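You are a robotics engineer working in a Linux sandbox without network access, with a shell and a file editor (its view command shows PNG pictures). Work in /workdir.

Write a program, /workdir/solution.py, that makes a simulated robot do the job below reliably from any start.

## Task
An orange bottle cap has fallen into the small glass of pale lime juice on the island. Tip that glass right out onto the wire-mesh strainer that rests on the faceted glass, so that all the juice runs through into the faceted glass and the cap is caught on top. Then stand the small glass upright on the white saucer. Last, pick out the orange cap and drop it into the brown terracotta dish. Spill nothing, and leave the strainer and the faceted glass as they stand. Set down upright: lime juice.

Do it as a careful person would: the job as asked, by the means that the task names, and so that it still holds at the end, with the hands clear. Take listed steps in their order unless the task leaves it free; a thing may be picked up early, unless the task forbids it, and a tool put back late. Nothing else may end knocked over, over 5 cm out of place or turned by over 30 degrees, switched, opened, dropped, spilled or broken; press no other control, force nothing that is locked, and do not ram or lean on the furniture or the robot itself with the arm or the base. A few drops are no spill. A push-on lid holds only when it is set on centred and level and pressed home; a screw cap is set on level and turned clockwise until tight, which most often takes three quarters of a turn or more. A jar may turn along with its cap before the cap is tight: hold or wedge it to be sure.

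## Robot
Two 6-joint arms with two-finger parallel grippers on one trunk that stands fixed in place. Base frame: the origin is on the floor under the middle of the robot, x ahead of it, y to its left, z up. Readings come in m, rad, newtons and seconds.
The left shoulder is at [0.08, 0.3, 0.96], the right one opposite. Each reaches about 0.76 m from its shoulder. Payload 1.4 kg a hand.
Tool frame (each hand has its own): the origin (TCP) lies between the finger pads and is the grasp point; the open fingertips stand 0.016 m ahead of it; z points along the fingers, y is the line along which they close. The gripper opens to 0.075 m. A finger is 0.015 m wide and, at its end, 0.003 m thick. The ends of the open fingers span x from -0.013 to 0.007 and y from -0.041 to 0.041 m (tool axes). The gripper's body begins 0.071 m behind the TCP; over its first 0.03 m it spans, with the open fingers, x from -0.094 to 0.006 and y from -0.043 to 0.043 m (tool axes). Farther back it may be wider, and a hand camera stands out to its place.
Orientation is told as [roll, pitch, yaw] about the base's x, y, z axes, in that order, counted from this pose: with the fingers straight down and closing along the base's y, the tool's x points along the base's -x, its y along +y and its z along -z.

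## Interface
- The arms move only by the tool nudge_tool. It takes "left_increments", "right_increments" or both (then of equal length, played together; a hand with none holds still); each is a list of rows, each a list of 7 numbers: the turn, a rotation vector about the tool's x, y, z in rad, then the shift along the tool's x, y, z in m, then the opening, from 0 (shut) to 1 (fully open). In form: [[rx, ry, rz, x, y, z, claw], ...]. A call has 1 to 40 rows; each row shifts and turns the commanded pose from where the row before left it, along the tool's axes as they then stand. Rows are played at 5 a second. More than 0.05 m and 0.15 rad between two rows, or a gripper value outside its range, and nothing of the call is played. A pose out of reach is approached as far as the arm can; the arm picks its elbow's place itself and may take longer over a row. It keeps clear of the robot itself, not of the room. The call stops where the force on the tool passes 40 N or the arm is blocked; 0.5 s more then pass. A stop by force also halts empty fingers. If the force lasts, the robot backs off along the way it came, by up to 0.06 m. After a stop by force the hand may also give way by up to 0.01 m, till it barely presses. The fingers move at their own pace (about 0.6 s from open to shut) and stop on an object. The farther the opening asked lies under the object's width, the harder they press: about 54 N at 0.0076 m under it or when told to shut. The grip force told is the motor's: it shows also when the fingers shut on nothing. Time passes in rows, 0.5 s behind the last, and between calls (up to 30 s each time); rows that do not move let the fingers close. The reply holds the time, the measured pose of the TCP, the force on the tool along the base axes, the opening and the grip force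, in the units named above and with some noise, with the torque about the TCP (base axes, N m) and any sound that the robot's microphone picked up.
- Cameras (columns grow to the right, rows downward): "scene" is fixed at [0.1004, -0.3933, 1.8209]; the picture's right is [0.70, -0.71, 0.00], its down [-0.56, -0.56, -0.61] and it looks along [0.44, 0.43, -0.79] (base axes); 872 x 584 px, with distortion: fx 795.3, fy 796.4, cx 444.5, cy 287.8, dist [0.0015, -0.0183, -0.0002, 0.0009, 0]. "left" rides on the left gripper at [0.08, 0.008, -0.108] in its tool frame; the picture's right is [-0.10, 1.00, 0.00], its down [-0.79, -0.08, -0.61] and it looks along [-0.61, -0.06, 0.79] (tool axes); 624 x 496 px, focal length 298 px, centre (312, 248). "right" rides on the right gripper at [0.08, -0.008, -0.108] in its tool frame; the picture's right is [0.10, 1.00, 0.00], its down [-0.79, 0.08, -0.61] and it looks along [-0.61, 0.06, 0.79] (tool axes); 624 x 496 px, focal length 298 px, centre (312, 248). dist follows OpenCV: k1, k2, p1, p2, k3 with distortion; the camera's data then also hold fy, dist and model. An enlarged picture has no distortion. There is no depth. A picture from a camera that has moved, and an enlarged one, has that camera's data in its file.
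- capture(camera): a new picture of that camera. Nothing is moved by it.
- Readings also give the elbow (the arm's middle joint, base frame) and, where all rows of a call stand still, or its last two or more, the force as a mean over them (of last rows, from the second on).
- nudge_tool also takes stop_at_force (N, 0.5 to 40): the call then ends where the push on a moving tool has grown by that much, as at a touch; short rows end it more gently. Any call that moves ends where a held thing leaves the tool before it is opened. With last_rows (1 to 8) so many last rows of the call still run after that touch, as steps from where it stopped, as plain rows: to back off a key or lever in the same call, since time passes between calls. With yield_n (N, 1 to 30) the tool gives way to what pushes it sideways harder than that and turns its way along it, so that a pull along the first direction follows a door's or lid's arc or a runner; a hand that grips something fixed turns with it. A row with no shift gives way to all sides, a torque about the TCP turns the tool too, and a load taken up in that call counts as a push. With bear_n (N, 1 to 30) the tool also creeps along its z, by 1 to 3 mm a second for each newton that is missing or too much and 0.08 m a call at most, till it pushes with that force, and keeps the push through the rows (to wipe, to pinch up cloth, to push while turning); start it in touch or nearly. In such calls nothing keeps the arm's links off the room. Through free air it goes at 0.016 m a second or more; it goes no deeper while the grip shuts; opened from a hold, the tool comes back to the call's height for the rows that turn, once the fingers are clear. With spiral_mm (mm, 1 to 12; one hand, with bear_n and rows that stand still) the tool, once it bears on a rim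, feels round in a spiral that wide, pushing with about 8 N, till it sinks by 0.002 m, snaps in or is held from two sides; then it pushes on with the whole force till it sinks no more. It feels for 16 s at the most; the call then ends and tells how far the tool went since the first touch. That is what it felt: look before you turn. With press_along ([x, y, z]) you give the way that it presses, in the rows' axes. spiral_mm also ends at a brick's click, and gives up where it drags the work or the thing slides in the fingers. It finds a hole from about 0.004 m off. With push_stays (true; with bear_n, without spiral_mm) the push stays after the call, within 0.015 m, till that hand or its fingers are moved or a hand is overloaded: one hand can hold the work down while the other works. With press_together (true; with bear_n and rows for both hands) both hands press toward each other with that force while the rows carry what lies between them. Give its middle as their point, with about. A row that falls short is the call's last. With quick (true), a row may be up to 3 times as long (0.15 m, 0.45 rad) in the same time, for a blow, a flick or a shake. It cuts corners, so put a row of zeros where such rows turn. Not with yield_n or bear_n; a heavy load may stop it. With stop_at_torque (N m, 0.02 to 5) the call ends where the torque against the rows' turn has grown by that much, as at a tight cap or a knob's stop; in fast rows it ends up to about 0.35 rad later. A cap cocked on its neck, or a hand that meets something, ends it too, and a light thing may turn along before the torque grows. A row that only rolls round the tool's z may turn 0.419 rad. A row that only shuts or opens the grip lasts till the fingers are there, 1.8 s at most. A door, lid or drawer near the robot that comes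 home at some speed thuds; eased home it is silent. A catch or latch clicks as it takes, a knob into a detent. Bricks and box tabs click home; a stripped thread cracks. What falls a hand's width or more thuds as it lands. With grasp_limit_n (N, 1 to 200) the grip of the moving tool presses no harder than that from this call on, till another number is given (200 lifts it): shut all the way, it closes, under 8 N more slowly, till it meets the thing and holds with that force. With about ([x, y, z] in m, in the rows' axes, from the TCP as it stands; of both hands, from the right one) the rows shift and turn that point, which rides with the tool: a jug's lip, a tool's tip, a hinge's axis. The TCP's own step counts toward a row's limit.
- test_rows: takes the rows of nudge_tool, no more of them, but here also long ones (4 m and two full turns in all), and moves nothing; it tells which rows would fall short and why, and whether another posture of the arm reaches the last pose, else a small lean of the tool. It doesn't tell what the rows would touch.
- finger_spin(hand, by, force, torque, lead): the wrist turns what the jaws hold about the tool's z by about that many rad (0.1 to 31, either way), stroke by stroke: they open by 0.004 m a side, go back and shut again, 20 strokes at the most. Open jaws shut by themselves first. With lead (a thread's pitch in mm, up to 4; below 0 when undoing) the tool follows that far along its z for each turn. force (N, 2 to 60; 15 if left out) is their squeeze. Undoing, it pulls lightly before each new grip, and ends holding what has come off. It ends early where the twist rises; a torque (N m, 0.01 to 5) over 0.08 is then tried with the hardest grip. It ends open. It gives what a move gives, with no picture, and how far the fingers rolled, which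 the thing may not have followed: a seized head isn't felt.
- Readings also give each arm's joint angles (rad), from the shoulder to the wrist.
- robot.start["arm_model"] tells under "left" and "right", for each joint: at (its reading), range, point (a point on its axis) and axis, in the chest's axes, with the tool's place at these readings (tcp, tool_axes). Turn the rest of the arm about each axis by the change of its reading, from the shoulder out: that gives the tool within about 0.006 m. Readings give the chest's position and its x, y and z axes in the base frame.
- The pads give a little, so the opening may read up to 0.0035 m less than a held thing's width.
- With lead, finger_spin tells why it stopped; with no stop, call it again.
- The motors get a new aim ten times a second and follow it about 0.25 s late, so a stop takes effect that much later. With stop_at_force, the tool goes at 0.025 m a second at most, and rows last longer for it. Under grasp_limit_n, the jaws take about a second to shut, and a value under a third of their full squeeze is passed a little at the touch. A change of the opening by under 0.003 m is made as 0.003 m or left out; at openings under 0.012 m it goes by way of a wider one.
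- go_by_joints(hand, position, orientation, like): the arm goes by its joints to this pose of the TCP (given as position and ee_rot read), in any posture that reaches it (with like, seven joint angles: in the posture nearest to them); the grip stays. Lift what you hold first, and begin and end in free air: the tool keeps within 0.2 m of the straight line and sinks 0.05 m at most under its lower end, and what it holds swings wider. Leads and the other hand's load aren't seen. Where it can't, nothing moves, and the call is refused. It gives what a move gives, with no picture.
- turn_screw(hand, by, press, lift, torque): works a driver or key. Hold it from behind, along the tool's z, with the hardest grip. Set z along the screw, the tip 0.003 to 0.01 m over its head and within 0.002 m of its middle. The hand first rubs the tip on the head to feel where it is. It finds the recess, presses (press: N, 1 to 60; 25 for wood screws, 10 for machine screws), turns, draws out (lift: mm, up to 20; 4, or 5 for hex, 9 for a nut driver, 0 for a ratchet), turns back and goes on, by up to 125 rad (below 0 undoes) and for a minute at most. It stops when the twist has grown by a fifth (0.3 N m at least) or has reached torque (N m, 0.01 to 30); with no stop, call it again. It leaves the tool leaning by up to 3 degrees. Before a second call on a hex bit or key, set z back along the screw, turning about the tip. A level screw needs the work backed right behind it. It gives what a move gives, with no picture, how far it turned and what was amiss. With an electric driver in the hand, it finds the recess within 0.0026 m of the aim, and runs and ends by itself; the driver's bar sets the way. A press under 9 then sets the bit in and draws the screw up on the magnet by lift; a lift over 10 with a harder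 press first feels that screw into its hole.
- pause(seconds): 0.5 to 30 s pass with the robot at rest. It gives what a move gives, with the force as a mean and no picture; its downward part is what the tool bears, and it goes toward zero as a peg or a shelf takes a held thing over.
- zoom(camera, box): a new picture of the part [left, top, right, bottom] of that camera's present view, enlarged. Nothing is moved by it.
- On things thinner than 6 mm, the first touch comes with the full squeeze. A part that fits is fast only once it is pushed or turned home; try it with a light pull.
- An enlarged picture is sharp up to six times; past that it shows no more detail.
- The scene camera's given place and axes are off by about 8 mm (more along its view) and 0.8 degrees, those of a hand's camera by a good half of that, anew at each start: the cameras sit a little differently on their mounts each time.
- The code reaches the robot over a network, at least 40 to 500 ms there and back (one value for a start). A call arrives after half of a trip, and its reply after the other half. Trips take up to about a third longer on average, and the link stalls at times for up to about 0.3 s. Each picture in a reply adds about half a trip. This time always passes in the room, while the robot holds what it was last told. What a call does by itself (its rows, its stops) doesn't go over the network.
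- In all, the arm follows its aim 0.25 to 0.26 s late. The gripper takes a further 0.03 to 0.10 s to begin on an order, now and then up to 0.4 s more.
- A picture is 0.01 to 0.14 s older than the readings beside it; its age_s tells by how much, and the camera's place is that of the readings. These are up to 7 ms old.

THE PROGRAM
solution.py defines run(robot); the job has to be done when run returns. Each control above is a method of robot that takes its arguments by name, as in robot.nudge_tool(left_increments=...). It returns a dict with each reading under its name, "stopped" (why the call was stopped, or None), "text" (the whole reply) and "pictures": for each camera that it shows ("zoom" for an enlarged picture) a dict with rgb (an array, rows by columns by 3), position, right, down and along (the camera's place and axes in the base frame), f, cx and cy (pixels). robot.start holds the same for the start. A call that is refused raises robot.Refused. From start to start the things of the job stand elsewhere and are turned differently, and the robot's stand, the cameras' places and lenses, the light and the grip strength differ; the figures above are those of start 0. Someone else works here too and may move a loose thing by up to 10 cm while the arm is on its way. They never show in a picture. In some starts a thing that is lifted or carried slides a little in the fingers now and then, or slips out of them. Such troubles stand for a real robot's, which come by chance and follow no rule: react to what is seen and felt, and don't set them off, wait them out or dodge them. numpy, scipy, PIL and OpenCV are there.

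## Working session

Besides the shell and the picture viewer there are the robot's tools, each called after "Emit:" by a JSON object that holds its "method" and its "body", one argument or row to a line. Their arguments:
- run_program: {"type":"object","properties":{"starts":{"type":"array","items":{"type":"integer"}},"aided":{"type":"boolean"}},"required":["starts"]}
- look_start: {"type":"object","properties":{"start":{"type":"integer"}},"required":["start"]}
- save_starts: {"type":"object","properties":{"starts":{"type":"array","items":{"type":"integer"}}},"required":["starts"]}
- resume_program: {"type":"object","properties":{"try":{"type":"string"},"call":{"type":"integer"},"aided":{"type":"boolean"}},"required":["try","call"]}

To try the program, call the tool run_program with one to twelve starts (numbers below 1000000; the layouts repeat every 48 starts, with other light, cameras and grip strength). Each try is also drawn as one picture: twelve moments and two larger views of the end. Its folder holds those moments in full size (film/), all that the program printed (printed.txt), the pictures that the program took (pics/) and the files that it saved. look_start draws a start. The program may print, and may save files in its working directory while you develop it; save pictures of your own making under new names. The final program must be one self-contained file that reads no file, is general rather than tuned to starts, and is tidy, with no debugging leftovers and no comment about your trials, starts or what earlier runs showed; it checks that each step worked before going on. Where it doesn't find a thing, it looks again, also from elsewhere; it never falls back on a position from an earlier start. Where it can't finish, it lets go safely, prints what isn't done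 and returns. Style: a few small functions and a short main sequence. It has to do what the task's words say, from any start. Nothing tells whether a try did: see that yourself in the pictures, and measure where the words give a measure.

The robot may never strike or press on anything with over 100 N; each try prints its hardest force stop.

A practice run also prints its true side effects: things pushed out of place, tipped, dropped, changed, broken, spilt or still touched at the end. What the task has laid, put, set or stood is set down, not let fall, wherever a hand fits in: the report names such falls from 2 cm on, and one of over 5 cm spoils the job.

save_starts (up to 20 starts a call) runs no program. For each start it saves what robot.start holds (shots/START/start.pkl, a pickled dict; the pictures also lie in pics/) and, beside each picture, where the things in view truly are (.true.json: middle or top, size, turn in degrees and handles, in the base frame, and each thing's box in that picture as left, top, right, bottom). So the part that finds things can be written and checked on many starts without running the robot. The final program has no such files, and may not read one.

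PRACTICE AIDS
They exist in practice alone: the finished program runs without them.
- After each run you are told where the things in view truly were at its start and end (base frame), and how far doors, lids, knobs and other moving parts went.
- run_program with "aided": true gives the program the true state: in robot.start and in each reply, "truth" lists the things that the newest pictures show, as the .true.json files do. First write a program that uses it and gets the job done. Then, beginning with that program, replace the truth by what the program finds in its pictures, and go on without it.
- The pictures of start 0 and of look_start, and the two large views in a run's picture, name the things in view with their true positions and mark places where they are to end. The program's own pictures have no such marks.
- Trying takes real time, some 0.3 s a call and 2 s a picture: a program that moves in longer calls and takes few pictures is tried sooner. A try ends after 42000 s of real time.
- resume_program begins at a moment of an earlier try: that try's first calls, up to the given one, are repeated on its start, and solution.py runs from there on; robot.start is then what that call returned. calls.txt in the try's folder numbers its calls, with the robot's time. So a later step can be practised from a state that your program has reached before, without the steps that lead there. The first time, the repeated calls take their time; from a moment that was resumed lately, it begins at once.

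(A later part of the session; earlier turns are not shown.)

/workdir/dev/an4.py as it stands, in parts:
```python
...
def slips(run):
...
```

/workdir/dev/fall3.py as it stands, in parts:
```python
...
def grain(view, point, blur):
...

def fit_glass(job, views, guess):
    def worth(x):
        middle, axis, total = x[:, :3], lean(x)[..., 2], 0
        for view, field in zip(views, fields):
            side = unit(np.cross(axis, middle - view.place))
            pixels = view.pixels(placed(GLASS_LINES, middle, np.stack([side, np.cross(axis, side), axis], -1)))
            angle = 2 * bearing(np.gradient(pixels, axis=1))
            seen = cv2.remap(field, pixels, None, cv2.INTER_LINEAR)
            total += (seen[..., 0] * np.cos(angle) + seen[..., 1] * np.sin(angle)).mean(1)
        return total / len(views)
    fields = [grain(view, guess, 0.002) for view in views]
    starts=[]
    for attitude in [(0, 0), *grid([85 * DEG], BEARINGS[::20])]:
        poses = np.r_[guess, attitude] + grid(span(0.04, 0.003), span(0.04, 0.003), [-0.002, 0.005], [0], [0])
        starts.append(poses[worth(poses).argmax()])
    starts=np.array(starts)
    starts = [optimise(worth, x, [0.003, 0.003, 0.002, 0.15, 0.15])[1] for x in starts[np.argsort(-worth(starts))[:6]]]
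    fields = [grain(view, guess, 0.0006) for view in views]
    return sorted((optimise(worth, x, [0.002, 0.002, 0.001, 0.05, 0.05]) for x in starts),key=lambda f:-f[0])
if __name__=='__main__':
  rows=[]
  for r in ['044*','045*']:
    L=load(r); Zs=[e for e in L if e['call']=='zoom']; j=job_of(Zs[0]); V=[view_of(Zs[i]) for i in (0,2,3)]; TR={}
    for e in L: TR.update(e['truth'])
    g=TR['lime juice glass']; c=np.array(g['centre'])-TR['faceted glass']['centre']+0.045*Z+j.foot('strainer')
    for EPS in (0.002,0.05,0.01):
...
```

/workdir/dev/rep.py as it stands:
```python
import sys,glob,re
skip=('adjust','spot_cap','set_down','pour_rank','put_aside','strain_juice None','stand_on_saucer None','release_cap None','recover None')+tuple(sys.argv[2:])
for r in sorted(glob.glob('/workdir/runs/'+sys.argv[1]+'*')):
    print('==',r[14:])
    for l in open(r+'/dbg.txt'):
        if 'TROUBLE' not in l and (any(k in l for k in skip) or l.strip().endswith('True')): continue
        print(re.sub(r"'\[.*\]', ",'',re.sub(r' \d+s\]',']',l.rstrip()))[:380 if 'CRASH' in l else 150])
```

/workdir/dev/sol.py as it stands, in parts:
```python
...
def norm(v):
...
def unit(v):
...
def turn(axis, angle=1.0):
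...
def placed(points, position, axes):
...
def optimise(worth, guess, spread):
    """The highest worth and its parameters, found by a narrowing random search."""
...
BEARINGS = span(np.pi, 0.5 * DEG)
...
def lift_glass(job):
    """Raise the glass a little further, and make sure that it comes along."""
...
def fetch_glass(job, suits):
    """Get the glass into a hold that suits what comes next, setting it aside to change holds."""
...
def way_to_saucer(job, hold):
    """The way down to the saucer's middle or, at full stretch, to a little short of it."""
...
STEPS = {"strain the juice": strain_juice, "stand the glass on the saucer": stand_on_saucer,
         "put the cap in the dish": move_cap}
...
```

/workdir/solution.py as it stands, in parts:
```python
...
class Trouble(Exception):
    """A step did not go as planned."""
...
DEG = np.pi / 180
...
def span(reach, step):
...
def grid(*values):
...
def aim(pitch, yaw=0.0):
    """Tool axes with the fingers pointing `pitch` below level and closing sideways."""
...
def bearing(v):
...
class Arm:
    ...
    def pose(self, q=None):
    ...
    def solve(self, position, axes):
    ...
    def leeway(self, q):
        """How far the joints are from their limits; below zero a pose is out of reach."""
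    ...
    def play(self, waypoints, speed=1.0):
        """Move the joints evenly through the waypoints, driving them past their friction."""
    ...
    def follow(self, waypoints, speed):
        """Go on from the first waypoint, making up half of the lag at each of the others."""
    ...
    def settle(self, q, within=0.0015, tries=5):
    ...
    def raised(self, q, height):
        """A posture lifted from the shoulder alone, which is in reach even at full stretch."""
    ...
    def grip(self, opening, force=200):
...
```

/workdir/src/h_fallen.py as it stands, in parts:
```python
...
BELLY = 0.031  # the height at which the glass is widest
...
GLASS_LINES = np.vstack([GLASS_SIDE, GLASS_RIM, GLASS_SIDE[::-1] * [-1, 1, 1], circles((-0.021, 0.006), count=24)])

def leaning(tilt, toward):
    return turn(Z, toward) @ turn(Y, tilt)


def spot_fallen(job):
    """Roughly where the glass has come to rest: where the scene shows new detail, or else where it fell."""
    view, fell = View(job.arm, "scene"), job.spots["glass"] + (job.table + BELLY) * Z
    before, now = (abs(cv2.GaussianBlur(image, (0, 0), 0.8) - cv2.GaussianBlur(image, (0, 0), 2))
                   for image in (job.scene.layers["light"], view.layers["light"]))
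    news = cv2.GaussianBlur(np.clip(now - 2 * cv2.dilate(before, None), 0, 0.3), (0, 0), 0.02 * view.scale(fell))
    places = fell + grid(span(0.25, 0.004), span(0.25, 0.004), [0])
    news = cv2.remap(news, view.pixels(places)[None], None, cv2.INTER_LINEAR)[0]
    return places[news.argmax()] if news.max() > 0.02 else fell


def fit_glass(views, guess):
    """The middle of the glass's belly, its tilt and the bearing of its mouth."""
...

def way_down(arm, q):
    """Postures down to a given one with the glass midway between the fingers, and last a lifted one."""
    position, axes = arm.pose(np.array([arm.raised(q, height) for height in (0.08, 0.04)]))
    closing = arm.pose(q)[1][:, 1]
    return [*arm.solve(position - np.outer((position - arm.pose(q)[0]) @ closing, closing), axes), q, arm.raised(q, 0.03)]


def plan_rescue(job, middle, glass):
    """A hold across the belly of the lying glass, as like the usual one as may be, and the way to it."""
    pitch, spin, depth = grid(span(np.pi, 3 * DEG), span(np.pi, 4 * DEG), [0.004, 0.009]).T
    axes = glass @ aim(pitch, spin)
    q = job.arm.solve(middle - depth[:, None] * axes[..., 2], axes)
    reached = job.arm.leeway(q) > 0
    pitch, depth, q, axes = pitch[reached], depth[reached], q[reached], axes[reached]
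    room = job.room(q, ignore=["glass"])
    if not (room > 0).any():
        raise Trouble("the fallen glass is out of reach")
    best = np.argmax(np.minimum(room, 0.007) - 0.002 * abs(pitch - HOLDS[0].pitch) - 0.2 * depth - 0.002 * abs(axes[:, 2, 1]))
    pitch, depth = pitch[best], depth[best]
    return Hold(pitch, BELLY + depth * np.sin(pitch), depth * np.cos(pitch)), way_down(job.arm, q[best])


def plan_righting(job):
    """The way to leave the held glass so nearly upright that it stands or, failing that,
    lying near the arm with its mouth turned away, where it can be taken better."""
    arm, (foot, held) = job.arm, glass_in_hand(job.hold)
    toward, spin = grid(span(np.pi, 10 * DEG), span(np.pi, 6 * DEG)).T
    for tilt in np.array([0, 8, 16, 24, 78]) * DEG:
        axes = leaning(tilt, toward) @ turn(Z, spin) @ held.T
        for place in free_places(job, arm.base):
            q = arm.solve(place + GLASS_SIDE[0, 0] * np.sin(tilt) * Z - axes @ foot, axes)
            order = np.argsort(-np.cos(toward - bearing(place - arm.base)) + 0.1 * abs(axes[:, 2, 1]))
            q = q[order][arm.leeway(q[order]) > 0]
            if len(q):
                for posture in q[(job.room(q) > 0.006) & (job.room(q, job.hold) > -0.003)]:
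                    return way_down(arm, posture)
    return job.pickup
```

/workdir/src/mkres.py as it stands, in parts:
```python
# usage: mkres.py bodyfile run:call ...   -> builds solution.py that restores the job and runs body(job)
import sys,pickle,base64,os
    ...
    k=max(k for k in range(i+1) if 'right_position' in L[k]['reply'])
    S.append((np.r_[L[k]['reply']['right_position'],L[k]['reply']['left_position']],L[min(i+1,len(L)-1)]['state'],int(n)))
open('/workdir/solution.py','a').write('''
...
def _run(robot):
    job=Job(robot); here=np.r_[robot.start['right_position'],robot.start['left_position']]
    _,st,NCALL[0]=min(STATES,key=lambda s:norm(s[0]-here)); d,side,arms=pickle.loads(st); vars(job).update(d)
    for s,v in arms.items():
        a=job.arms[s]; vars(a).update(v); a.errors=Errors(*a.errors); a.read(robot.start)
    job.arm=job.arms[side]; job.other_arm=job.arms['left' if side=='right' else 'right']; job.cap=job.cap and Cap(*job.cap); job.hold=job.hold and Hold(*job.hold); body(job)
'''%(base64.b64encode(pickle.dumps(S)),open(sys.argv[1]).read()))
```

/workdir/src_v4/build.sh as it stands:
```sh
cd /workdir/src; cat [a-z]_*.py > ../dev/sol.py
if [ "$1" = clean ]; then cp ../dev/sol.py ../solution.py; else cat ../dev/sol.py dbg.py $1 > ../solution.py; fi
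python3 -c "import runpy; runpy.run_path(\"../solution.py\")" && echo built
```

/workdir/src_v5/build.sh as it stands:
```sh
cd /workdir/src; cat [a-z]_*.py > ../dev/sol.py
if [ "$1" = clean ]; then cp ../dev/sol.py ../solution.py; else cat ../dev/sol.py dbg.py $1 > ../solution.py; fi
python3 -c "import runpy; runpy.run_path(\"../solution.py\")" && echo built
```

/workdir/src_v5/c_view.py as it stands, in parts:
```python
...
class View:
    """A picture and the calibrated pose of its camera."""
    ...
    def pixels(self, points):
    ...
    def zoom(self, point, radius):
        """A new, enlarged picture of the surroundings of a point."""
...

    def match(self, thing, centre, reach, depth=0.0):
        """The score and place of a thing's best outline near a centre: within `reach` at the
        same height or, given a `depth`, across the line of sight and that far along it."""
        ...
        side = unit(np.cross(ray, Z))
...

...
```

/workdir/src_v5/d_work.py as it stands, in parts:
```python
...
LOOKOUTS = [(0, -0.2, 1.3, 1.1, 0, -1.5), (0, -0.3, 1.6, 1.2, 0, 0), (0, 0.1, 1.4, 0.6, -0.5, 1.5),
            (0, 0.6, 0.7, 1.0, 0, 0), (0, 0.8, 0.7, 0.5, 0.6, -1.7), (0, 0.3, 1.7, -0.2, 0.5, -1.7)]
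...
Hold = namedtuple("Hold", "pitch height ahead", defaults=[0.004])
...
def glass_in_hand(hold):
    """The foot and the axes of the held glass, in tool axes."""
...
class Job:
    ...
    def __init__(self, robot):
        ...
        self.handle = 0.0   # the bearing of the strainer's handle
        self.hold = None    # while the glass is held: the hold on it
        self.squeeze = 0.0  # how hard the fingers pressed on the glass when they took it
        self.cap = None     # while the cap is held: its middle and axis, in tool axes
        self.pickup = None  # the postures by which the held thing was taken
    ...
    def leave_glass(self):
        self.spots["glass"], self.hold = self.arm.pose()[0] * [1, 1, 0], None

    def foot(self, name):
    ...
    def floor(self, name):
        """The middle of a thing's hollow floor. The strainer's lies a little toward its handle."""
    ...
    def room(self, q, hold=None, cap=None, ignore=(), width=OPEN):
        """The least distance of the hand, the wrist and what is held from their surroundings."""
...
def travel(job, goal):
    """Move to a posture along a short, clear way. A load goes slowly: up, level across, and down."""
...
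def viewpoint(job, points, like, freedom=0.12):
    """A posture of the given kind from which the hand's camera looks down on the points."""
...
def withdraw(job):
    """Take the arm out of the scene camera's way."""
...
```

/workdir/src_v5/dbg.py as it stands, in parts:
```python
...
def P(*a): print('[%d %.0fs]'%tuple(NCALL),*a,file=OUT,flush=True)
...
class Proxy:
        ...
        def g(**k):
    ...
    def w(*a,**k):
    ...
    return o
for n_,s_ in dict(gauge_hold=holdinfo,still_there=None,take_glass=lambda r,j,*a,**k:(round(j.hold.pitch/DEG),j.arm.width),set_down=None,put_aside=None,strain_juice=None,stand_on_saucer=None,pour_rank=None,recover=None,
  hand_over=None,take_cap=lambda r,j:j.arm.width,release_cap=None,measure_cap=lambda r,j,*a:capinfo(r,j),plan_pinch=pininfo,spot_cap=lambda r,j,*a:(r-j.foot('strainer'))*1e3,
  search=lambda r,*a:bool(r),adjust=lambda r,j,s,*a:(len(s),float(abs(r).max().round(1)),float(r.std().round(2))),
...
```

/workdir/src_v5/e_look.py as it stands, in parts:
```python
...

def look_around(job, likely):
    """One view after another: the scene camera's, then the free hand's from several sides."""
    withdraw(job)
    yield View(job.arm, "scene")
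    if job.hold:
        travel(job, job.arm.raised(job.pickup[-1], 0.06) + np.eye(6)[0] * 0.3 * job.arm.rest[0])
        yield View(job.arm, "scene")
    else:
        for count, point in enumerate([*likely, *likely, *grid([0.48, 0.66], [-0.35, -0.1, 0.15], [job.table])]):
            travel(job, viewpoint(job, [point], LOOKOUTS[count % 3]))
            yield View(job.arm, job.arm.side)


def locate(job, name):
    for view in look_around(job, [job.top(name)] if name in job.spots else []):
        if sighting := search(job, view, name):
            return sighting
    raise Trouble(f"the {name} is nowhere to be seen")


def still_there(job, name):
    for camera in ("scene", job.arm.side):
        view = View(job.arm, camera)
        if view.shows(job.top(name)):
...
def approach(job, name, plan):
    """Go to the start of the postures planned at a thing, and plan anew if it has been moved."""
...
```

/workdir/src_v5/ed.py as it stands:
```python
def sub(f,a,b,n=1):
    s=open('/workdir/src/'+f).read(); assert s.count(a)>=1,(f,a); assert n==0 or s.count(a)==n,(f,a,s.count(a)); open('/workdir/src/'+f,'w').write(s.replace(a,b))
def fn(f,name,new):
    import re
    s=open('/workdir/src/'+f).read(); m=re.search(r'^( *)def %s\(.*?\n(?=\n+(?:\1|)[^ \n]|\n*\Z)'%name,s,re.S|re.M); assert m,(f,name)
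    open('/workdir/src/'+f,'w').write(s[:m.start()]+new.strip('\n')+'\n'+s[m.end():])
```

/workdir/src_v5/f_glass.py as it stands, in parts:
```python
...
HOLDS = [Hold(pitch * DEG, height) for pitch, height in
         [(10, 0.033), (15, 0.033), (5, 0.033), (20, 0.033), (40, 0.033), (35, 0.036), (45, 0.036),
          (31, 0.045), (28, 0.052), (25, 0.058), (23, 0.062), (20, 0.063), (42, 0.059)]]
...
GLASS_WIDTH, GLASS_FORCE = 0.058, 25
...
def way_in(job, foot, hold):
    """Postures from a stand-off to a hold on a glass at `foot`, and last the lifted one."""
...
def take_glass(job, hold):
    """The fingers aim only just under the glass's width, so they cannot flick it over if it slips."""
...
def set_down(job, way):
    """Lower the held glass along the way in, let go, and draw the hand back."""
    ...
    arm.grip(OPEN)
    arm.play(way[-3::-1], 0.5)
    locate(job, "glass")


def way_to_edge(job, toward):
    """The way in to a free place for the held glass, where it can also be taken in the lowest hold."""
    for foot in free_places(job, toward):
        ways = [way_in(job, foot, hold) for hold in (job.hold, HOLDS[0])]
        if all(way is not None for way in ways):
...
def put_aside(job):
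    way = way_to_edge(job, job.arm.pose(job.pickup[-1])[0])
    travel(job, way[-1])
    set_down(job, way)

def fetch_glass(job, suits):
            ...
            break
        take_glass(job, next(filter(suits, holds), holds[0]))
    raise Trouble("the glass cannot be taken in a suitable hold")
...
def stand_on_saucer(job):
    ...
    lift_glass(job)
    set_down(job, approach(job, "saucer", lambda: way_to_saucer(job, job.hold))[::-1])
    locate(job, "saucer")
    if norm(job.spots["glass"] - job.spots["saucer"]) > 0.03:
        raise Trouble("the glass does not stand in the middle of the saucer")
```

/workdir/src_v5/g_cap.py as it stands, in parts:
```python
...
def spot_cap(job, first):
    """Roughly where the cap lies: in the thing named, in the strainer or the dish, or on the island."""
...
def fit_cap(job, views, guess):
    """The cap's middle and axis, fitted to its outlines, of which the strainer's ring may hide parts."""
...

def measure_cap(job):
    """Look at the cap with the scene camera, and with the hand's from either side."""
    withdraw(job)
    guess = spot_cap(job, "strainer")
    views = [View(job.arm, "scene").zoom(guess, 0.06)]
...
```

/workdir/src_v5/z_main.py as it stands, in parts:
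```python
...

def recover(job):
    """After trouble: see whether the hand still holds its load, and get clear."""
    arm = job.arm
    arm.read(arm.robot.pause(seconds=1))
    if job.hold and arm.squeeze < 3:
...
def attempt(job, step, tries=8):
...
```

```bash
cd /workdir/src && python3 - <<'E'
from ed import *
sub('c_view.py','''    def match(self''','''    def grain(self, point, blur):
        """Which way lines and edges run at each pixel, as the cosine and sine of twice their angle."""
        scale = self.scale(point)
        down, right = np.gradient(cv2.GaussianBlur(self.layers["light"], (0, 0), 0.0004 * scale), 1000 / scale)
        field = np.dstack([down**2 - right**2, -2 * down * right]) / (down**2 + right**2 + 0.005)[..., None]
        return cv2.GaussianBlur(field, (0, 0), blur * scale)

    def match(self''')
sub('d_work.py','''        self.hold = None    # while''','''        self.scene = None   # the latest view of the island with the hands empty and out of the way
        self.hold = None    # while''')
sub('d_work.py','''        self.cap = None     # while''','''        self.loose = False  # the glass has left the fingers and not been seen standing since
        self.cap = None     # while''')
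sub('d_work.py','''self.spots["glass"], self.hold = self.arm.pose()[0] * [1, 1, 0], None''','''self.spots["glass"], self.hold, self.loose = self.arm.pose()[0] * [1, 1, 0], None, True''')
fn('e_look.py','look_around','''def look_around(job, likely):
    """One view after another: the scene camera's, then the free hand's from several sides."""
    withdraw(job)
    if job.hold:
        yield View(job.arm, "scene")
        travel(job, job.arm.raised(job.pickup[-1], 0.06) + np.eye(6)[0] * 0.3 * job.arm.rest[0])
        yield View(job.arm, "scene")
    else:
        job.scene = View(job.arm, "scene")
        yield job.scene
        for count, point in enumerate([*likely, *likely, *grid([0.48, 0.66], [-0.35, -0.1, 0.15], [job.table])]):
            travel(job, viewpoint(job, [point], LOOKOUTS[count % 3]))
            yield View(job.arm, job.arm.side)


def close_ups(job, point, radius):
    """Look at a point with the scene camera, and with the hand's from either side."""
    views = [View(job.arm, "scene").zoom(point, radius)]
    for side in (1, -1):
        travel(job, viewpoint(job, [point], (0, 0.4, 1.1, 0.7, 0.4 * side, -1.6 * side), 0.4))
        views.append(View(job.arm, job.arm.side).zoom(point, radius))
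    return views
''')
fn('g_cap.py','measure_cap','''def measure_cap(job):
    guess = spot_cap(job, "strainer")
    return fit_cap(job, close_ups(job, guess, 0.06), guess)
''')
fn('f_glass.py','take_glass','''def take_glass(job, hold, way):
    """The fingers aim only just under the glass's width, so they cannot flick it over if it slips."""
    arm = job.arm
    arm.follow(way[:-1], 0.5)
    arm.settle(way[-2])
    arm.grip(0, GLASS_FORCE)
    if not 0.05 < arm.width < 0.065:
        job.leave_glass()
        raise Trouble("the fingers missed the glass")
    arm.grip(arm.width - 0.003, GLASS_FORCE)
    job.hold, job.pickup, job.squeeze = hold, way, arm.squeeze
    del job.spots["glass"]
    arm.play([way[-1]], 0.2)
    arm.settle(way[-1], 0.003, 2)
''')
sub('f_glass.py','''    arm.play(way[-3::-1], 0.5)
    locate(job, "glass")
''','''    arm.play(way[-3::-1], 0.5)


def stand_glass(job, way):
    set_down(job, way)
    locate(job, "glass")
    job.loose = False
''')
sub('f_glass.py','''    travel(job, way[-1])
    set_down(job, way)''','''    travel(job, way[-1])
    stand_glass(job, way)''')
sub('f_glass.py','''    set_down(job, approach(''','''    stand_glass(job, approach(''')
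sub('f_glass.py','''        take_glass(job, next(filter(suits, holds), holds[0]))''','''        hold = next(filter(suits, holds), holds[0])
        take_glass(job, hold, approach(job, "glass", lambda: way_in(job, job.foot("glass"), hold)))''')
sub('f_glass.py','''> 0.03:
        raise Trouble("the glass does not stand''','''> 0.03:
        job.loose = True
        raise Trouble("the glass does not stand''')
fn('h_fallen.py','spot_fallen','''def spot_fallen(job):
    """Roughly where the glass has come to rest: where the scene shows new detail, or else where it fell."""
    withdraw(job)
    view, fell = View(job.arm, "scene"), job.foot("glass") + BELLY * Z
    before, now = (abs(cv2.GaussianBlur(image, (0, 0), 0.8) - cv2.GaussianBlur(image, (0, 0), 2))
                   for image in (job.scene.layers["light"], view.layers["light"]))
    news = cv2.GaussianBlur(np.clip(now - 2 * cv2.dilate(before, None), 0, 0.3), (0, 0), 0.02 * view.scale(fell))
    cv2.circle(news, view.pixels(job.floor("strainer")).astype(int), int(0.06 * view.scale(fell)), 0, cv2.FILLED)
    places = job.spots["glass"] + grid(span(0.25, 0.004), span(0.25, 0.004), [job.table + BELLY])
    news = cv2.remap(news, view.pixels(places)[None], None, cv2.INTER_LINEAR)[0]
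    return places[news.argmax()] if news.max() > 0.02 else fell
''')
fn('h_fallen.py','way_down','''def way_down(arm, q):
    """Postures down to a given one with the glass midway between the fingers, and last a lifted one."""
    goal, closing = arm.pose(q)[0], arm.pose(q)[1][:, 1]
    position, axes = arm.pose(np.array([arm.raised(q, 0.08), arm.raised(q, 0.04)]))
    return [*arm.solve(position - np.outer((position - goal) @ closing, closing), axes), q, arm.raised(q, 0.03)]
''')
fn('h_fallen.py','plan_rescue','''def plan_rescue(job, middle, glass):
    """A hold across the lying glass, as like the usual one as may be, and the way to it."""
    tries = grid(span(np.pi, 3 * DEG), span(np.pi, 4 * DEG), [0.004, 0.009], [0, 0.015])
    pitch, spin, depth, lower = tries.T
    axes = glass @ aim(pitch, spin)
    q = job.arm.solve(middle - np.outer(lower, glass[:, 2]) - depth[:, None] * axes[..., 2], axes)
    cost = abs(pitch - HOLDS[0].pitch) + abs(axes[:, 2, 1]) + 100 * (depth + lower)
    reached = np.flatnonzero(job.arm.leeway(q) > 0)
    if not len(reached) or (room := job.room(q[reached], ignore=["glass"])).max() < 0:
        raise Trouble("the fallen glass is out of reach")
    best = reached[np.argmax(np.minimum(room, 0.007) - 0.001 * cost[reached])]
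    pitch, _, depth, lower = tries[best]
    return Hold(pitch, BELLY - lower + depth * np.sin(pitch), depth * np.cos(pitch)), way_down(job.arm, q[best])
''')
open('h_fallen.py','a').write('''def right_glass(job):
    """See how the glass has come to rest, and stand it up if it lies on its side."""
    for _ in range(4):
        if not job.hold:
            guess = spot_fallen(job)
            middle, tilt, toward = fit_glass(close_ups(job, guess, 0.1), guess)
            job.spots["glass"], job.loose = middle * [1, 1, 0], abs(tilt) > 35 * DEG
            if not job.loose:
                return
            hold, way = plan_rescue(job, middle, leaning(tilt, toward))
            travel(job, way[0])
            take_glass(job, hold, way)
        way = plan_righting(job)
        travel(job, way[-1])
        set_down(job, way)
    raise Trouble("the glass will not stand up")


''')
sub('z_main.py','''                recover(job)
            if not job.cal''','''                recover(job)
            if job.loose:
                right_glass(job)
            if not job.cal''')
sub('dbg.py','''for n_,s_ in dict(''','''def fallinfo(r,*a):
    j=JOB[0]; o='tilt %d toward %d'%(r[1]/DEG,r[2]/DEG); g=TR.get('lime juice glass')
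    if g: c=np.array(g['centre'])-TR['faceted glass']['centre']+0.045*Z+j.foot('strainer'); o+=' true tilt %d err %s guess err %s'%(g['tilt'],(r[0]+0.005*leaning(*r[1:])[:,2]-c)*1e3,(a[1]-c)*1e3)
    return o
def rightinfo(w,j):
    p,R=j.arm.pose(w[-2]); a=R@glass_in_hand(j.hold)[1][:,2]; return 'at %s tilt %d toward %d'%(p*1e3,np.arccos(min(a[2],1))/DEG,bearing(a)/DEG)
for n_,s_ in dict(fit_glass=fallinfo,plan_righting=rightinfo,''')
sub('mkres.py','''job.arm=job.arms[side];''','''job.arm=job.arms[side]; job.scene=View(type('A',(Arm,),{})(type('R',(),{'start':robot.start,'capture':lambda s,**k:pickle.loads(SC)})(),side),'scene');''')
sub('mkres.py','''_,st,NCALL[0]=''','''_,st,NCALL[0],SC=''')
sub('mkres.py','''['state'],int(n)))''','''['state'],int(n),pickle.dumps([e for e in L[:i+1] if e['call']=='capture' and e['kw']['camera']=='scene' and 'look_around' in e['stack']][-1]['reply'])))''')
E
cat > body5.py <<'E'
def body(job):
    job.loose=True; attempt(job,stand_on_saucer,4)
E
python3 mkres.py body5.py 043_start1000:149 043_start1005:144 043_start1007:151 043_start1009:241; ls -la ../solution.py
```

```text
built
-rw-r--r-- 1 agent agent 8233987 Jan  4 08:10 ../solution.py
```

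Emit:
{"method": "resume_program", "body": {
  "try": "043_start1000",
  "call": 149,
  "aided": true
}}

```text
start 1000: the program ran to its end; ended at 421 s after 75 calls; force stops 0; side effects: lime glass tipped; picture: runs/046_start1000/film.png
truly, at the start (base frame, m): lime juice glass middle [0.535, -0.131, 0.962], turned -94.0 degrees; faceted glass middle [0.576, 0.08, 0.971], turned -161.0 degrees; salt saucer top [0.663, -0.207, 0.932], turned 171.0 degrees; bottle cap middle [0.535, -0.131, 0.944], turned -94.0 degrees; terracotta dish middle [0.523, 0.245, 0.945], turned 151.0 degrees; saucer middle [0.663, -0.207, 0.936], turned 171.0 degrees; tea strainer middle [0.612, 0.048, 1.017], turned 138.0 degrees; right island unit drawer middle [0.675, -0.522, 0.789], slid to 0.0 (shut 0.0, open 0.475); left middle island unit door middle [0.528, 0.214, 0.518], turned to 0.0 degrees (shut 0.0, open 108.0)
truly, at the end (base frame, m): lime juice glass middle [0.677, -0.202, 0.962], turned -92.0 degrees; faceted glass middle [0.576, 0.08, 0.971], turned -161.0 degrees; salt saucer top [0.662, -0.206, 0.932], turned 170.0 degrees; bottle cap middle [0.577, 0.076, 1.003], turned 89.0 degrees; terracotta dish middle [0.523, 0.245, 0.945], turned 151.0 degrees; saucer middle [0.662, -0.206, 0.936], turned 170.0 degrees; martini glass middle [0.936, -0.302, 1.009], turned 66.0 degrees; shaker cap middle [0.943, -0.128, 1.012], turned -94.0 degrees; shaker strainer top middle [0.944, -0.127, 0.963], turned -94.0 degrees; lime half middle [0.849, -0.509, 0.956], turned -94.0 degrees; tea strainer middle [0.611, 0.049, 1.017], turned 138.0 degrees; lime half middle [0.83, -0.565, 0.956], turned -14.0 degrees; martini glass middle [1.052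, -0.305, 1.009], turned -114.0 degrees; cutting board middle [0.977, -0.484, 0.934], turned -93.0 degrees; lime half middle [0.9, -0.573, 0.956], turned -54.0 degrees
truly, parts that move: right island unit drawer slides from 0 (shut) to 475 (open) mm: 0 at the start, 0 to 0 on the way, 0 at the end; left middle island unit door turns from 0 (shut) to 108 (open) degrees: 0 at the start, 0 to 0 on the way, 0 at the end
Trouble: the fallen glass is out of reach.
Trouble: the fallen glass is out of reach.
Trouble: the fallen glass is out of reach.
Trouble: the fallen glass is out of reach.
```

Emit:
{"method": "resume_program", "body": {
  "try": "043_start1009",
  "call": 241,
  "aided": true
}}

```text
start 1009: the program ran to its end; ended at 586 s after 102 calls; force stops 0; side effects: none; picture: runs/047_start1009/film.png
truly, at the start (base frame, m): lime juice glass middle [0.538, -0.262, 0.952], turned -90.0 degrees; faceted glass middle [0.601, -0.04, 0.961], turned -68.0 degrees; salt saucer top [0.717, -0.362, 0.922], turned -86.0 degrees; bottle cap middle [0.538, -0.261, 0.934], turned -90.0 degrees; terracotta dish middle [0.645, 0.131, 0.936], turned -96.0 degrees; top left island unit drawer middle [0.712, 0.517, 0.778], slid to 0.0 (shut 0.0, open 0.475); tea strainer middle [0.631, -0.002, 1.007], turned -128.0 degrees; saucer middle [0.717, -0.362, 0.926], turned -86.0 degrees; right middle island unit door middle [0.507, -0.205, 0.508], turned to 0.0 degrees (shut 0.0, open 108.0)
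truly, at the end (base frame, m): lime juice glass middle [0.718, -0.363, 0.958], turned -62.0 degrees; faceted glass middle [0.601, -0.04, 0.961], turned -68.0 degrees; bottle cap middle [0.603, -0.044, 0.993], turned -16.0 degrees; terracotta dish middle [0.645, 0.131, 0.936], turned -96.0 degrees
truly, parts that move: top left island unit drawer slides from 0 (shut) to 475 (open) mm: 0 at the start, 0 to 0 on the way, 0 at the end; right middle island unit door turns from 0 (shut) to 108 (open) degrees: 0 at the start, 0 to 0 on the way, 0 at the end
```

```bash
cd /workdir/dev; python3 rep.py 046; python3 rep.py 047
```

```text
== 046_start1000
[162] fit_glass tilt 77 toward -8 true tilt 78 err [ 0.9 -2.  -7.3] guess err [28.1 17.4 -5. ]
[180] fit_glass tilt 77 toward -8 true tilt 78 err [ 1.2 -2.  -8.4] guess err [28.1 18.7 -5. ]
[203] fit_glass tilt 77 toward -8 true tilt 78 err [ 1.5 -2.  -7.8] guess err [28.4 18.7 -5. ]
[224] fit_glass tilt 77 toward -8 true tilt 78 err [ 1.2 -2.3 -8.1] guess err [28.7 18.7 -5. ]
== 047_start1009
[253] fit_glass tilt 65 toward -14 true tilt 77 err [-1.9  0.8  2.4] guess err [-23.6  10.3  -5. ]
[263] take_glass (-33, 0.0588)
[263] plan_righting at [ 554.  -327.   944.3] tilt 78 toward 0
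[285] fit_glass tilt 92 toward 1 true tilt 92 err [-2.4  0.3  6. ] guess err [-18.1   2.4   1. ]
[293] take_glass (-21, 0.059)
[293] plan_righting at [ 538.6 -325.7  946.9] tilt 24 toward 0
[309] fit_glass tilt 0 toward 13 true tilt 0 err [-2.3  1.2  8.6] guess err [16.8 12.8 -5. ]
[327] take_glass (31, 0.0583)
```

```bash
cd /workdir/src && python3 - <<'E'
from ed import *
fn('h_fallen.py','fit_glass','''def fit_glass(job, views, guess):
    """The middle of the glass's belly and its axes, fitted to the lines of its rim, sides and foot."""
    def pose(x):
        up = np.interp(norm(x[..., :2] - job.spots["saucer"][:2]), [0.02, 0.06, 0.1], [0.036, 0.042, 0.03])
        return np.stack([x[..., 0], x[..., 1], job.table + up], -1), turn(Z, x[..., 3]) @ turn(Y, x[..., 2])

    def worth(x):
        middle, axes = pose(x)
        axis, scores = axes[..., 2], []
        for view, grain in zip(views, grains):
            side = unit(np.cross(axis, middle - view.place))
            lines = placed(GLASS_LINES - BELLY * Z, middle, np.stack([side, np.cross(axis, side), axis], -1))
            pixels = view.pixels(lines)
            seen, angle = cv2.remap(grain, pixels, None, cv2.INTER_LINEAR), 2 * bearing(np.gradient(pixels, axis=1))
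            scores.append(seen[..., 0] * np.cos(angle) + seen[..., 1] * np.sin(angle))
        return np.mean(scores, (0, 2))

    grains = [view.grain(guess, 0.002) for view in views]
    groups = (grid(*(guess[:2, None] + span(0.045, 0.003)), [tilt], [toward])
              for tilt, toward in [(0, 0), *grid([85 * DEG], BEARINGS[::20])])
    starts = np.array([group[worth(group).argmax()] for group in groups])
    starts = [optimise(worth, x, [0.003, 0.003, 0.1, 0.1])[1] for x in starts[np.argsort(-worth(starts))[:6]]]
    grains = [view.grain(guess, 0.0006) for view in views]
    return pose(max((optimise(worth, x, [0.002, 0.002, 0.05, 0.05]) for x in starts), key=lambda fit: fit[0])[1])
''')
sub('h_fallen.py','''def leaning(tilt, toward):
    return turn(Z, toward) @ turn(Y, tilt)


''','')
sub('h_fallen.py','leaning(tilt, toward) @ turn(Z, spin)','turn(Z, toward) @ turn(Y, tilt) @ turn(Z, spin)')
sub('h_fallen.py','middle, tilt, toward = fit_glass(close','middle, axes = fit_glass(job, close')
sub('h_fallen.py','abs(tilt) > 35 * DEG','axes[2, 2] < np.cos(35 * DEG)')
sub('h_fallen.py','leaning(tilt, toward))','axes)')
sub('dbg.py',"(r[1]/DEG,r[2]/DEG)","(np.arccos(r[1][2,2])/DEG,bearing(r[1][:,2])/DEG)")
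sub('dbg.py',"leaning(*r[1:])","r[1]")
sub('dbg.py',"(a[1]-c)","(a[2]-c)")
E
cat > drop.py <<'E'
# force drops on the way to the saucer
DS=[0.075,0.045,0.088,0.06]; _sos=stand_on_saucer
def drops(job):
    if DS and not DONE[0]:
        fetch_glass(job,lambda hold:way_to_saucer(job,hold) is not None); lift_glass(job); arm=job.arm
        d=DS.pop(0); p,R=arm.pose(); f=glass_in_hand(job.hold)[0]
        if not FROM: FROM.append(unit((p-job.foot('saucer'))*[1,1,0]))
        goal=job.foot('saucer')+d*FROM[0]+0.045*Z; DONE[0]=1
        q=arm.solve(goal-R@f,R); travel(job,q); arm.grip(arm.width+0.005); P('DROP',d); raise Trouble('forced')
    _sos(job); DONE[0]=0; P('STANDS')
DONE=[0]; FROM=[]
del STEPS['stand the glass on the saucer'],STEPS['put the cap in the dish']
for k in range(4): STEPS['drop%d'%k]=drops
attempt.__defaults__=(4,)
_cal=calibrate
def calibrate(job):
    if not job.calibrated or not any(job.arm.errors.joints): _cal(job)
E
sh build.sh drop.py
```

```text
built
```

Emit:
{"method": "run_program", "body": {
  "starts": [1005,1009,1007,1000,1010,1008],
  "aided": true
}}

```text
start 1005: the program ran to its end; ended at 346 s after 191 calls; force stops 0; side effects: lime glass tipped; picture: runs/048_start1005/film.png
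truly, at the start (base frame, m): lime juice glass middle [0.446, -0.213, 0.953], turned -87.0 degrees; faceted glass middle [0.48, -0.033, 0.962], turned -29.0 degrees; salt saucer top [0.63, -0.259, 0.923], turned 170.0 degrees; terracotta dish middle [0.53, 0.253, 0.937], turned 22.0 degrees; saucer middle [0.63, -0.259, 0.927], turned 170.0 degrees; right island unit drawer middle [0.633, -0.583, 0.78], slid to 0.0 (shut 0.0, open 0.475); tea strainer middle [0.48, 0.016, 1.009], turned -89.0 degrees; top left island unit drawer middle [0.571, 0.575, 0.78], slid to 0.0 (shut 0.0, open 0.475); right middle island unit door middle [0.412, -0.159, 0.51], turned to 0.0 degrees (shut 0.0, open 108.0)
truly, at the end (base frame, m): lime juice glass middle [0.499, -0.168, 0.946], turned 86.0 degrees; faceted glass middle [0.48, -0.033, 0.962], turned -29.0 degrees; salt saucer top [0.63, -0.259, 0.923], turned 171.0 degrees; bottle cap middle [0.482, -0.022, 0.998], turned 32.0 degrees; terracotta dish middle [0.53, 0.253, 0.937], turned 22.0 degrees
truly, parts that move: right island unit drawer slides from 0 (shut) to 475 (open) mm: 0 at the start, 0 to 0 on the way, 0 at the end; top left island unit drawer slides from 0 (shut) to 475 (open) mm: 0 at the start, 0 to 0 on the way, 0 at the end; right middle island unit door turns from 0 (shut) to 108 (open) degrees: 0 at the start, 0 to 0 on the way, 0 at the end
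Trouble: forced.
Trouble: stopped in row 7 (right hand): the held thing left the tool; the commanded pose is now the measured one.
Trouble: stopped in row 5 (right hand): the held thing left the tool; the commanded pose is now the measured one.
Trouble: stopped in row 5 (right hand): the held thing left the tool; the commanded pose is now the measured one.
Not done: drop0; drop1; drop2; drop3.

start 1009: the program ran to its end; ended at 847 s after 469 calls; force stops 0; side effects: none; picture: runs/048_start1009/film.png
truly, at the start (base frame, m): lime juice glass middle [0.538, -0.262, 0.952], turned -90.0 degrees; faceted glass middle [0.601, -0.04, 0.961], turned -68.0 degrees; salt saucer top [0.717, -0.362, 0.922], turned -86.0 degrees; bottle cap middle [0.538, -0.261, 0.934], turned -90.0 degrees; terracotta dish middle [0.645, 0.131, 0.936], turned -96.0 degrees; top left island unit drawer middle [0.712, 0.517, 0.778], slid to 0.0 (shut 0.0, open 0.475); tea strainer middle [0.631, -0.002, 1.007], turned -128.0 degrees; saucer middle [0.717, -0.362, 0.926], turned -86.0 degrees; right middle island unit door middle [0.507, -0.205, 0.508], turned to 0.0 degrees (shut 0.0, open 108.0)
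truly, at the end (base frame, m): lime juice glass middle [0.692, -0.353, 0.963], turned 122.0 degrees; faceted glass middle [0.601, -0.04, 0.961], turned -68.0 degrees; salt saucer top [0.718, -0.362, 0.922], turned -85.0 degrees; bottle cap middle [0.599, -0.041, 0.993], turned -10.0 degrees; terracotta dish middle [0.645, 0.131, 0.936], turned -96.0 degrees
truly, parts that move: top left island unit drawer slides from 0 (shut) to 475 (open) mm: 0 at the start, 0 to 0 on the way, 0 at the end; right middle island unit door turns from 0 (shut) to 108 (open) degrees: 0 at the start, 0 to 0 on the way, 0 at the end
Trouble: forced.
Trouble: the fingers missed the glass.
Trouble: forced.
Trouble: forced.
Trouble: forced.
Trouble: the glass cannot be taken in a suitable hold.
Trouble: the glass cannot be taken in a suitable hold.
Trouble: the glass cannot be taken in a suitable hold.
Not done: drop3.

start 1007: the program ran to its end; ended at 921 s after 518 calls; force stops 0; side effects: none; picture: runs/048_start1007/film.png
truly, at the start (base frame, m): lime juice glass middle [0.454, -0.272, 0.959], turned -96.0 degrees; faceted glass middle [0.524, -0.127, 0.968], turned -177.0 degrees; salt saucer top [0.601, -0.348, 0.93], turned 56.0 degrees; terracotta dish middle [0.545, 0.114, 0.943], turned 173.0 degrees; saucer middle [0.601, -0.348, 0.933], turned 56.0 degrees; tea strainer middle [0.55, -0.168, 1.015], turned 123.0 degrees
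truly, at the end (base frame, m): lime juice glass middle [0.572, -0.335, 0.969], turned 97.0 degrees; faceted glass middle [0.524, -0.127, 0.968], turned -177.0 degrees; salt saucer top [0.602, -0.349, 0.93], turned 56.0 degrees; bottle cap middle [0.527, -0.123, 1.001], turned -178.0 degrees; terracotta dish middle [0.545, 0.114, 0.943], turned 173.0 degrees
truly, parts that move: right middle island unit door turns from 0 (shut) to 108 (open) degrees: 0 at the start, 0 to 0 on the way, 0 at the end
Trouble: forced.
Trouble: forced.
Trouble: forced.
Trouble: stopped in row 6 (right hand): the held thing left the tool; the commanded pose is now the measured one.
Trouble: stopped in row 2 (right hand): the held thing left the tool; the commanded pose is now the measured one.
Trouble: forced.
Trouble: the fingers missed the glass.
Trouble: the fingers missed the glass.
Not done: drop3.

start 1000: the program ran to its end; ended at 833 s after 475 calls; force stops 0; side effects: none; picture: runs/048_start1000/film.png
truly, at the start (base frame, m): lime juice glass middle [0.535, -0.131, 0.962], turned -94.0 degrees; faceted glass middle [0.576, 0.08, 0.971], turned -161.0 degrees; salt saucer top [0.663, -0.207, 0.932], turned 171.0 degrees; bottle cap middle [0.535, -0.131, 0.944], turned -94.0 degrees; terracotta dish middle [0.523, 0.245, 0.945], turned 151.0 degrees; saucer middle [0.663, -0.207, 0.936], turned 171.0 degrees; tea strainer middle [0.612, 0.048, 1.017], turned 138.0 degrees; right island unit drawer middle [0.675, -0.522, 0.789], slid to 0.0 (shut 0.0, open 0.475); left middle island unit door middle [0.528, 0.214, 0.518], turned to 0.0 degrees (shut 0.0, open 108.0)
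truly, at the end (base frame, m): lime juice glass middle [0.665, -0.206, 0.968], turned -137.0 degrees; faceted glass middle [0.576, 0.08, 0.971], turned -161.0 degrees; salt saucer top [0.663, -0.206, 0.932], turned 171.0 degrees; bottle cap middle [0.571, 0.075, 1.003], turned -153.0 degrees; terracotta dish middle [0.523, 0.245, 0.945], turned 151.0 degrees
truly, parts that move: right island unit drawer slides from 0 (shut) to 475 (open) mm: 0 at the start, 0 to 0 on the way, 0 at the end; left middle island unit door turns from 0 (shut) to 108 (open) degrees: 0 at the start, 0 to 0 on the way, 0 at the end; right middle island unit door turns from 0 (shut) to 108 (open) degrees: 0 at the start, 0 to 0 on the way, 0 at the end
Trouble: forced.
Trouble: forced.
Trouble: forced.
Trouble: forced.

start 1010: the program ran to its end; ended at 895 s after 505 calls; force stops 0; side effects: none; picture: runs/048_start1010/film.png
truly, at the start (base frame, m): lime juice glass middle [0.427, -0.223, 0.946], turned -89.0 degrees; faceted glass middle [0.557, -0.015, 0.955], turned -64.0 degrees; salt saucer top [0.594, -0.179, 0.916], turned -88.0 degrees; bottle cap middle [0.426, -0.223, 0.929], turned -89.0 degrees; terracotta dish middle [0.414, 0.197, 0.93], turned 175.0 degrees; tea strainer middle [0.584, 0.025, 1.002], turned -124.0 degrees; pint glass middle [0.71, 0.484, 0.985], turned -89.0 degrees
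truly, at the end (base frame, m): lime juice glass middle [0.594, -0.177, 0.952], turned -84.0 degrees; faceted glass middle [0.557, -0.015, 0.955], turned -64.0 degrees; salt saucer top [0.595, -0.179, 0.916], turned -88.0 degrees; bottle cap middle [0.563, -0.01, 0.987], turned -146.0 degrees; terracotta dish middle [0.414, 0.197, 0.93], turned 175.0 degrees
truly, parts that move: right middle island unit door turns from 0 (shut) to 108 (open) degrees: 0 at the start, 0 to 0 on the way, 0 at the end
Trouble: forced.
Trouble: forced.
Trouble: forced.
Trouble: forced.

start 1008: the program ran to its end; ended at 1019 s after 584 calls; force stops 0; side effects: none; picture: runs/048_start1008/film.png
truly, at the start (base frame, m): lime juice glass middle [0.51, -0.292, 0.961], turned -95.0 degrees; faceted glass middle [0.495, -0.098, 0.97], turned 80.0 degrees; salt saucer top [0.676, -0.229, 0.931], turned -148.0 degrees; bottle cap middle [0.51, -0.292, 0.943], turned -95.0 degrees; terracotta dish middle [0.557, 0.186, 0.944], turned 131.0 degrees; tea strainer middle [0.45, -0.114, 1.016], turned 20.0 degrees; saucer middle [0.676, -0.229, 0.935], turned -148.0 degrees; top left island unit drawer middle [0.748, 0.47, 0.787], slid to 0.0 (shut 0.0, open 0.475); right middle island unit door middle [0.485, -0.233, 0.517], turned to 0.0 degrees (shut 0.0, open 108.0)
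truly, at the end (base frame, m): lime juice glass middle [0.673, -0.229, 0.967], turned -23.0 degrees; faceted glass middle [0.495, -0.098, 0.97], turned 80.0 degrees; bottle cap middle [0.496, -0.09, 1.002], turned -5.0 degrees; terracotta dish middle [0.557, 0.186, 0.944], turned 131.0 degrees
truly, parts that move: top left island unit drawer slides from 0 (shut) to 475 (open) mm: 0 at the start, 0 to 0 on the way, 0 at the end; right middle island unit door turns from 0 (shut) to 108 (open) degrees: 0 at the start, 0 to 0 on the way, 0 at the end
Trouble: forced.
Trouble: forced.
Trouble: forced.
Trouble: stopped in row 7 (right hand): the held thing left the tool; the commanded pose is now the measured one.
Trouble: forced.
```

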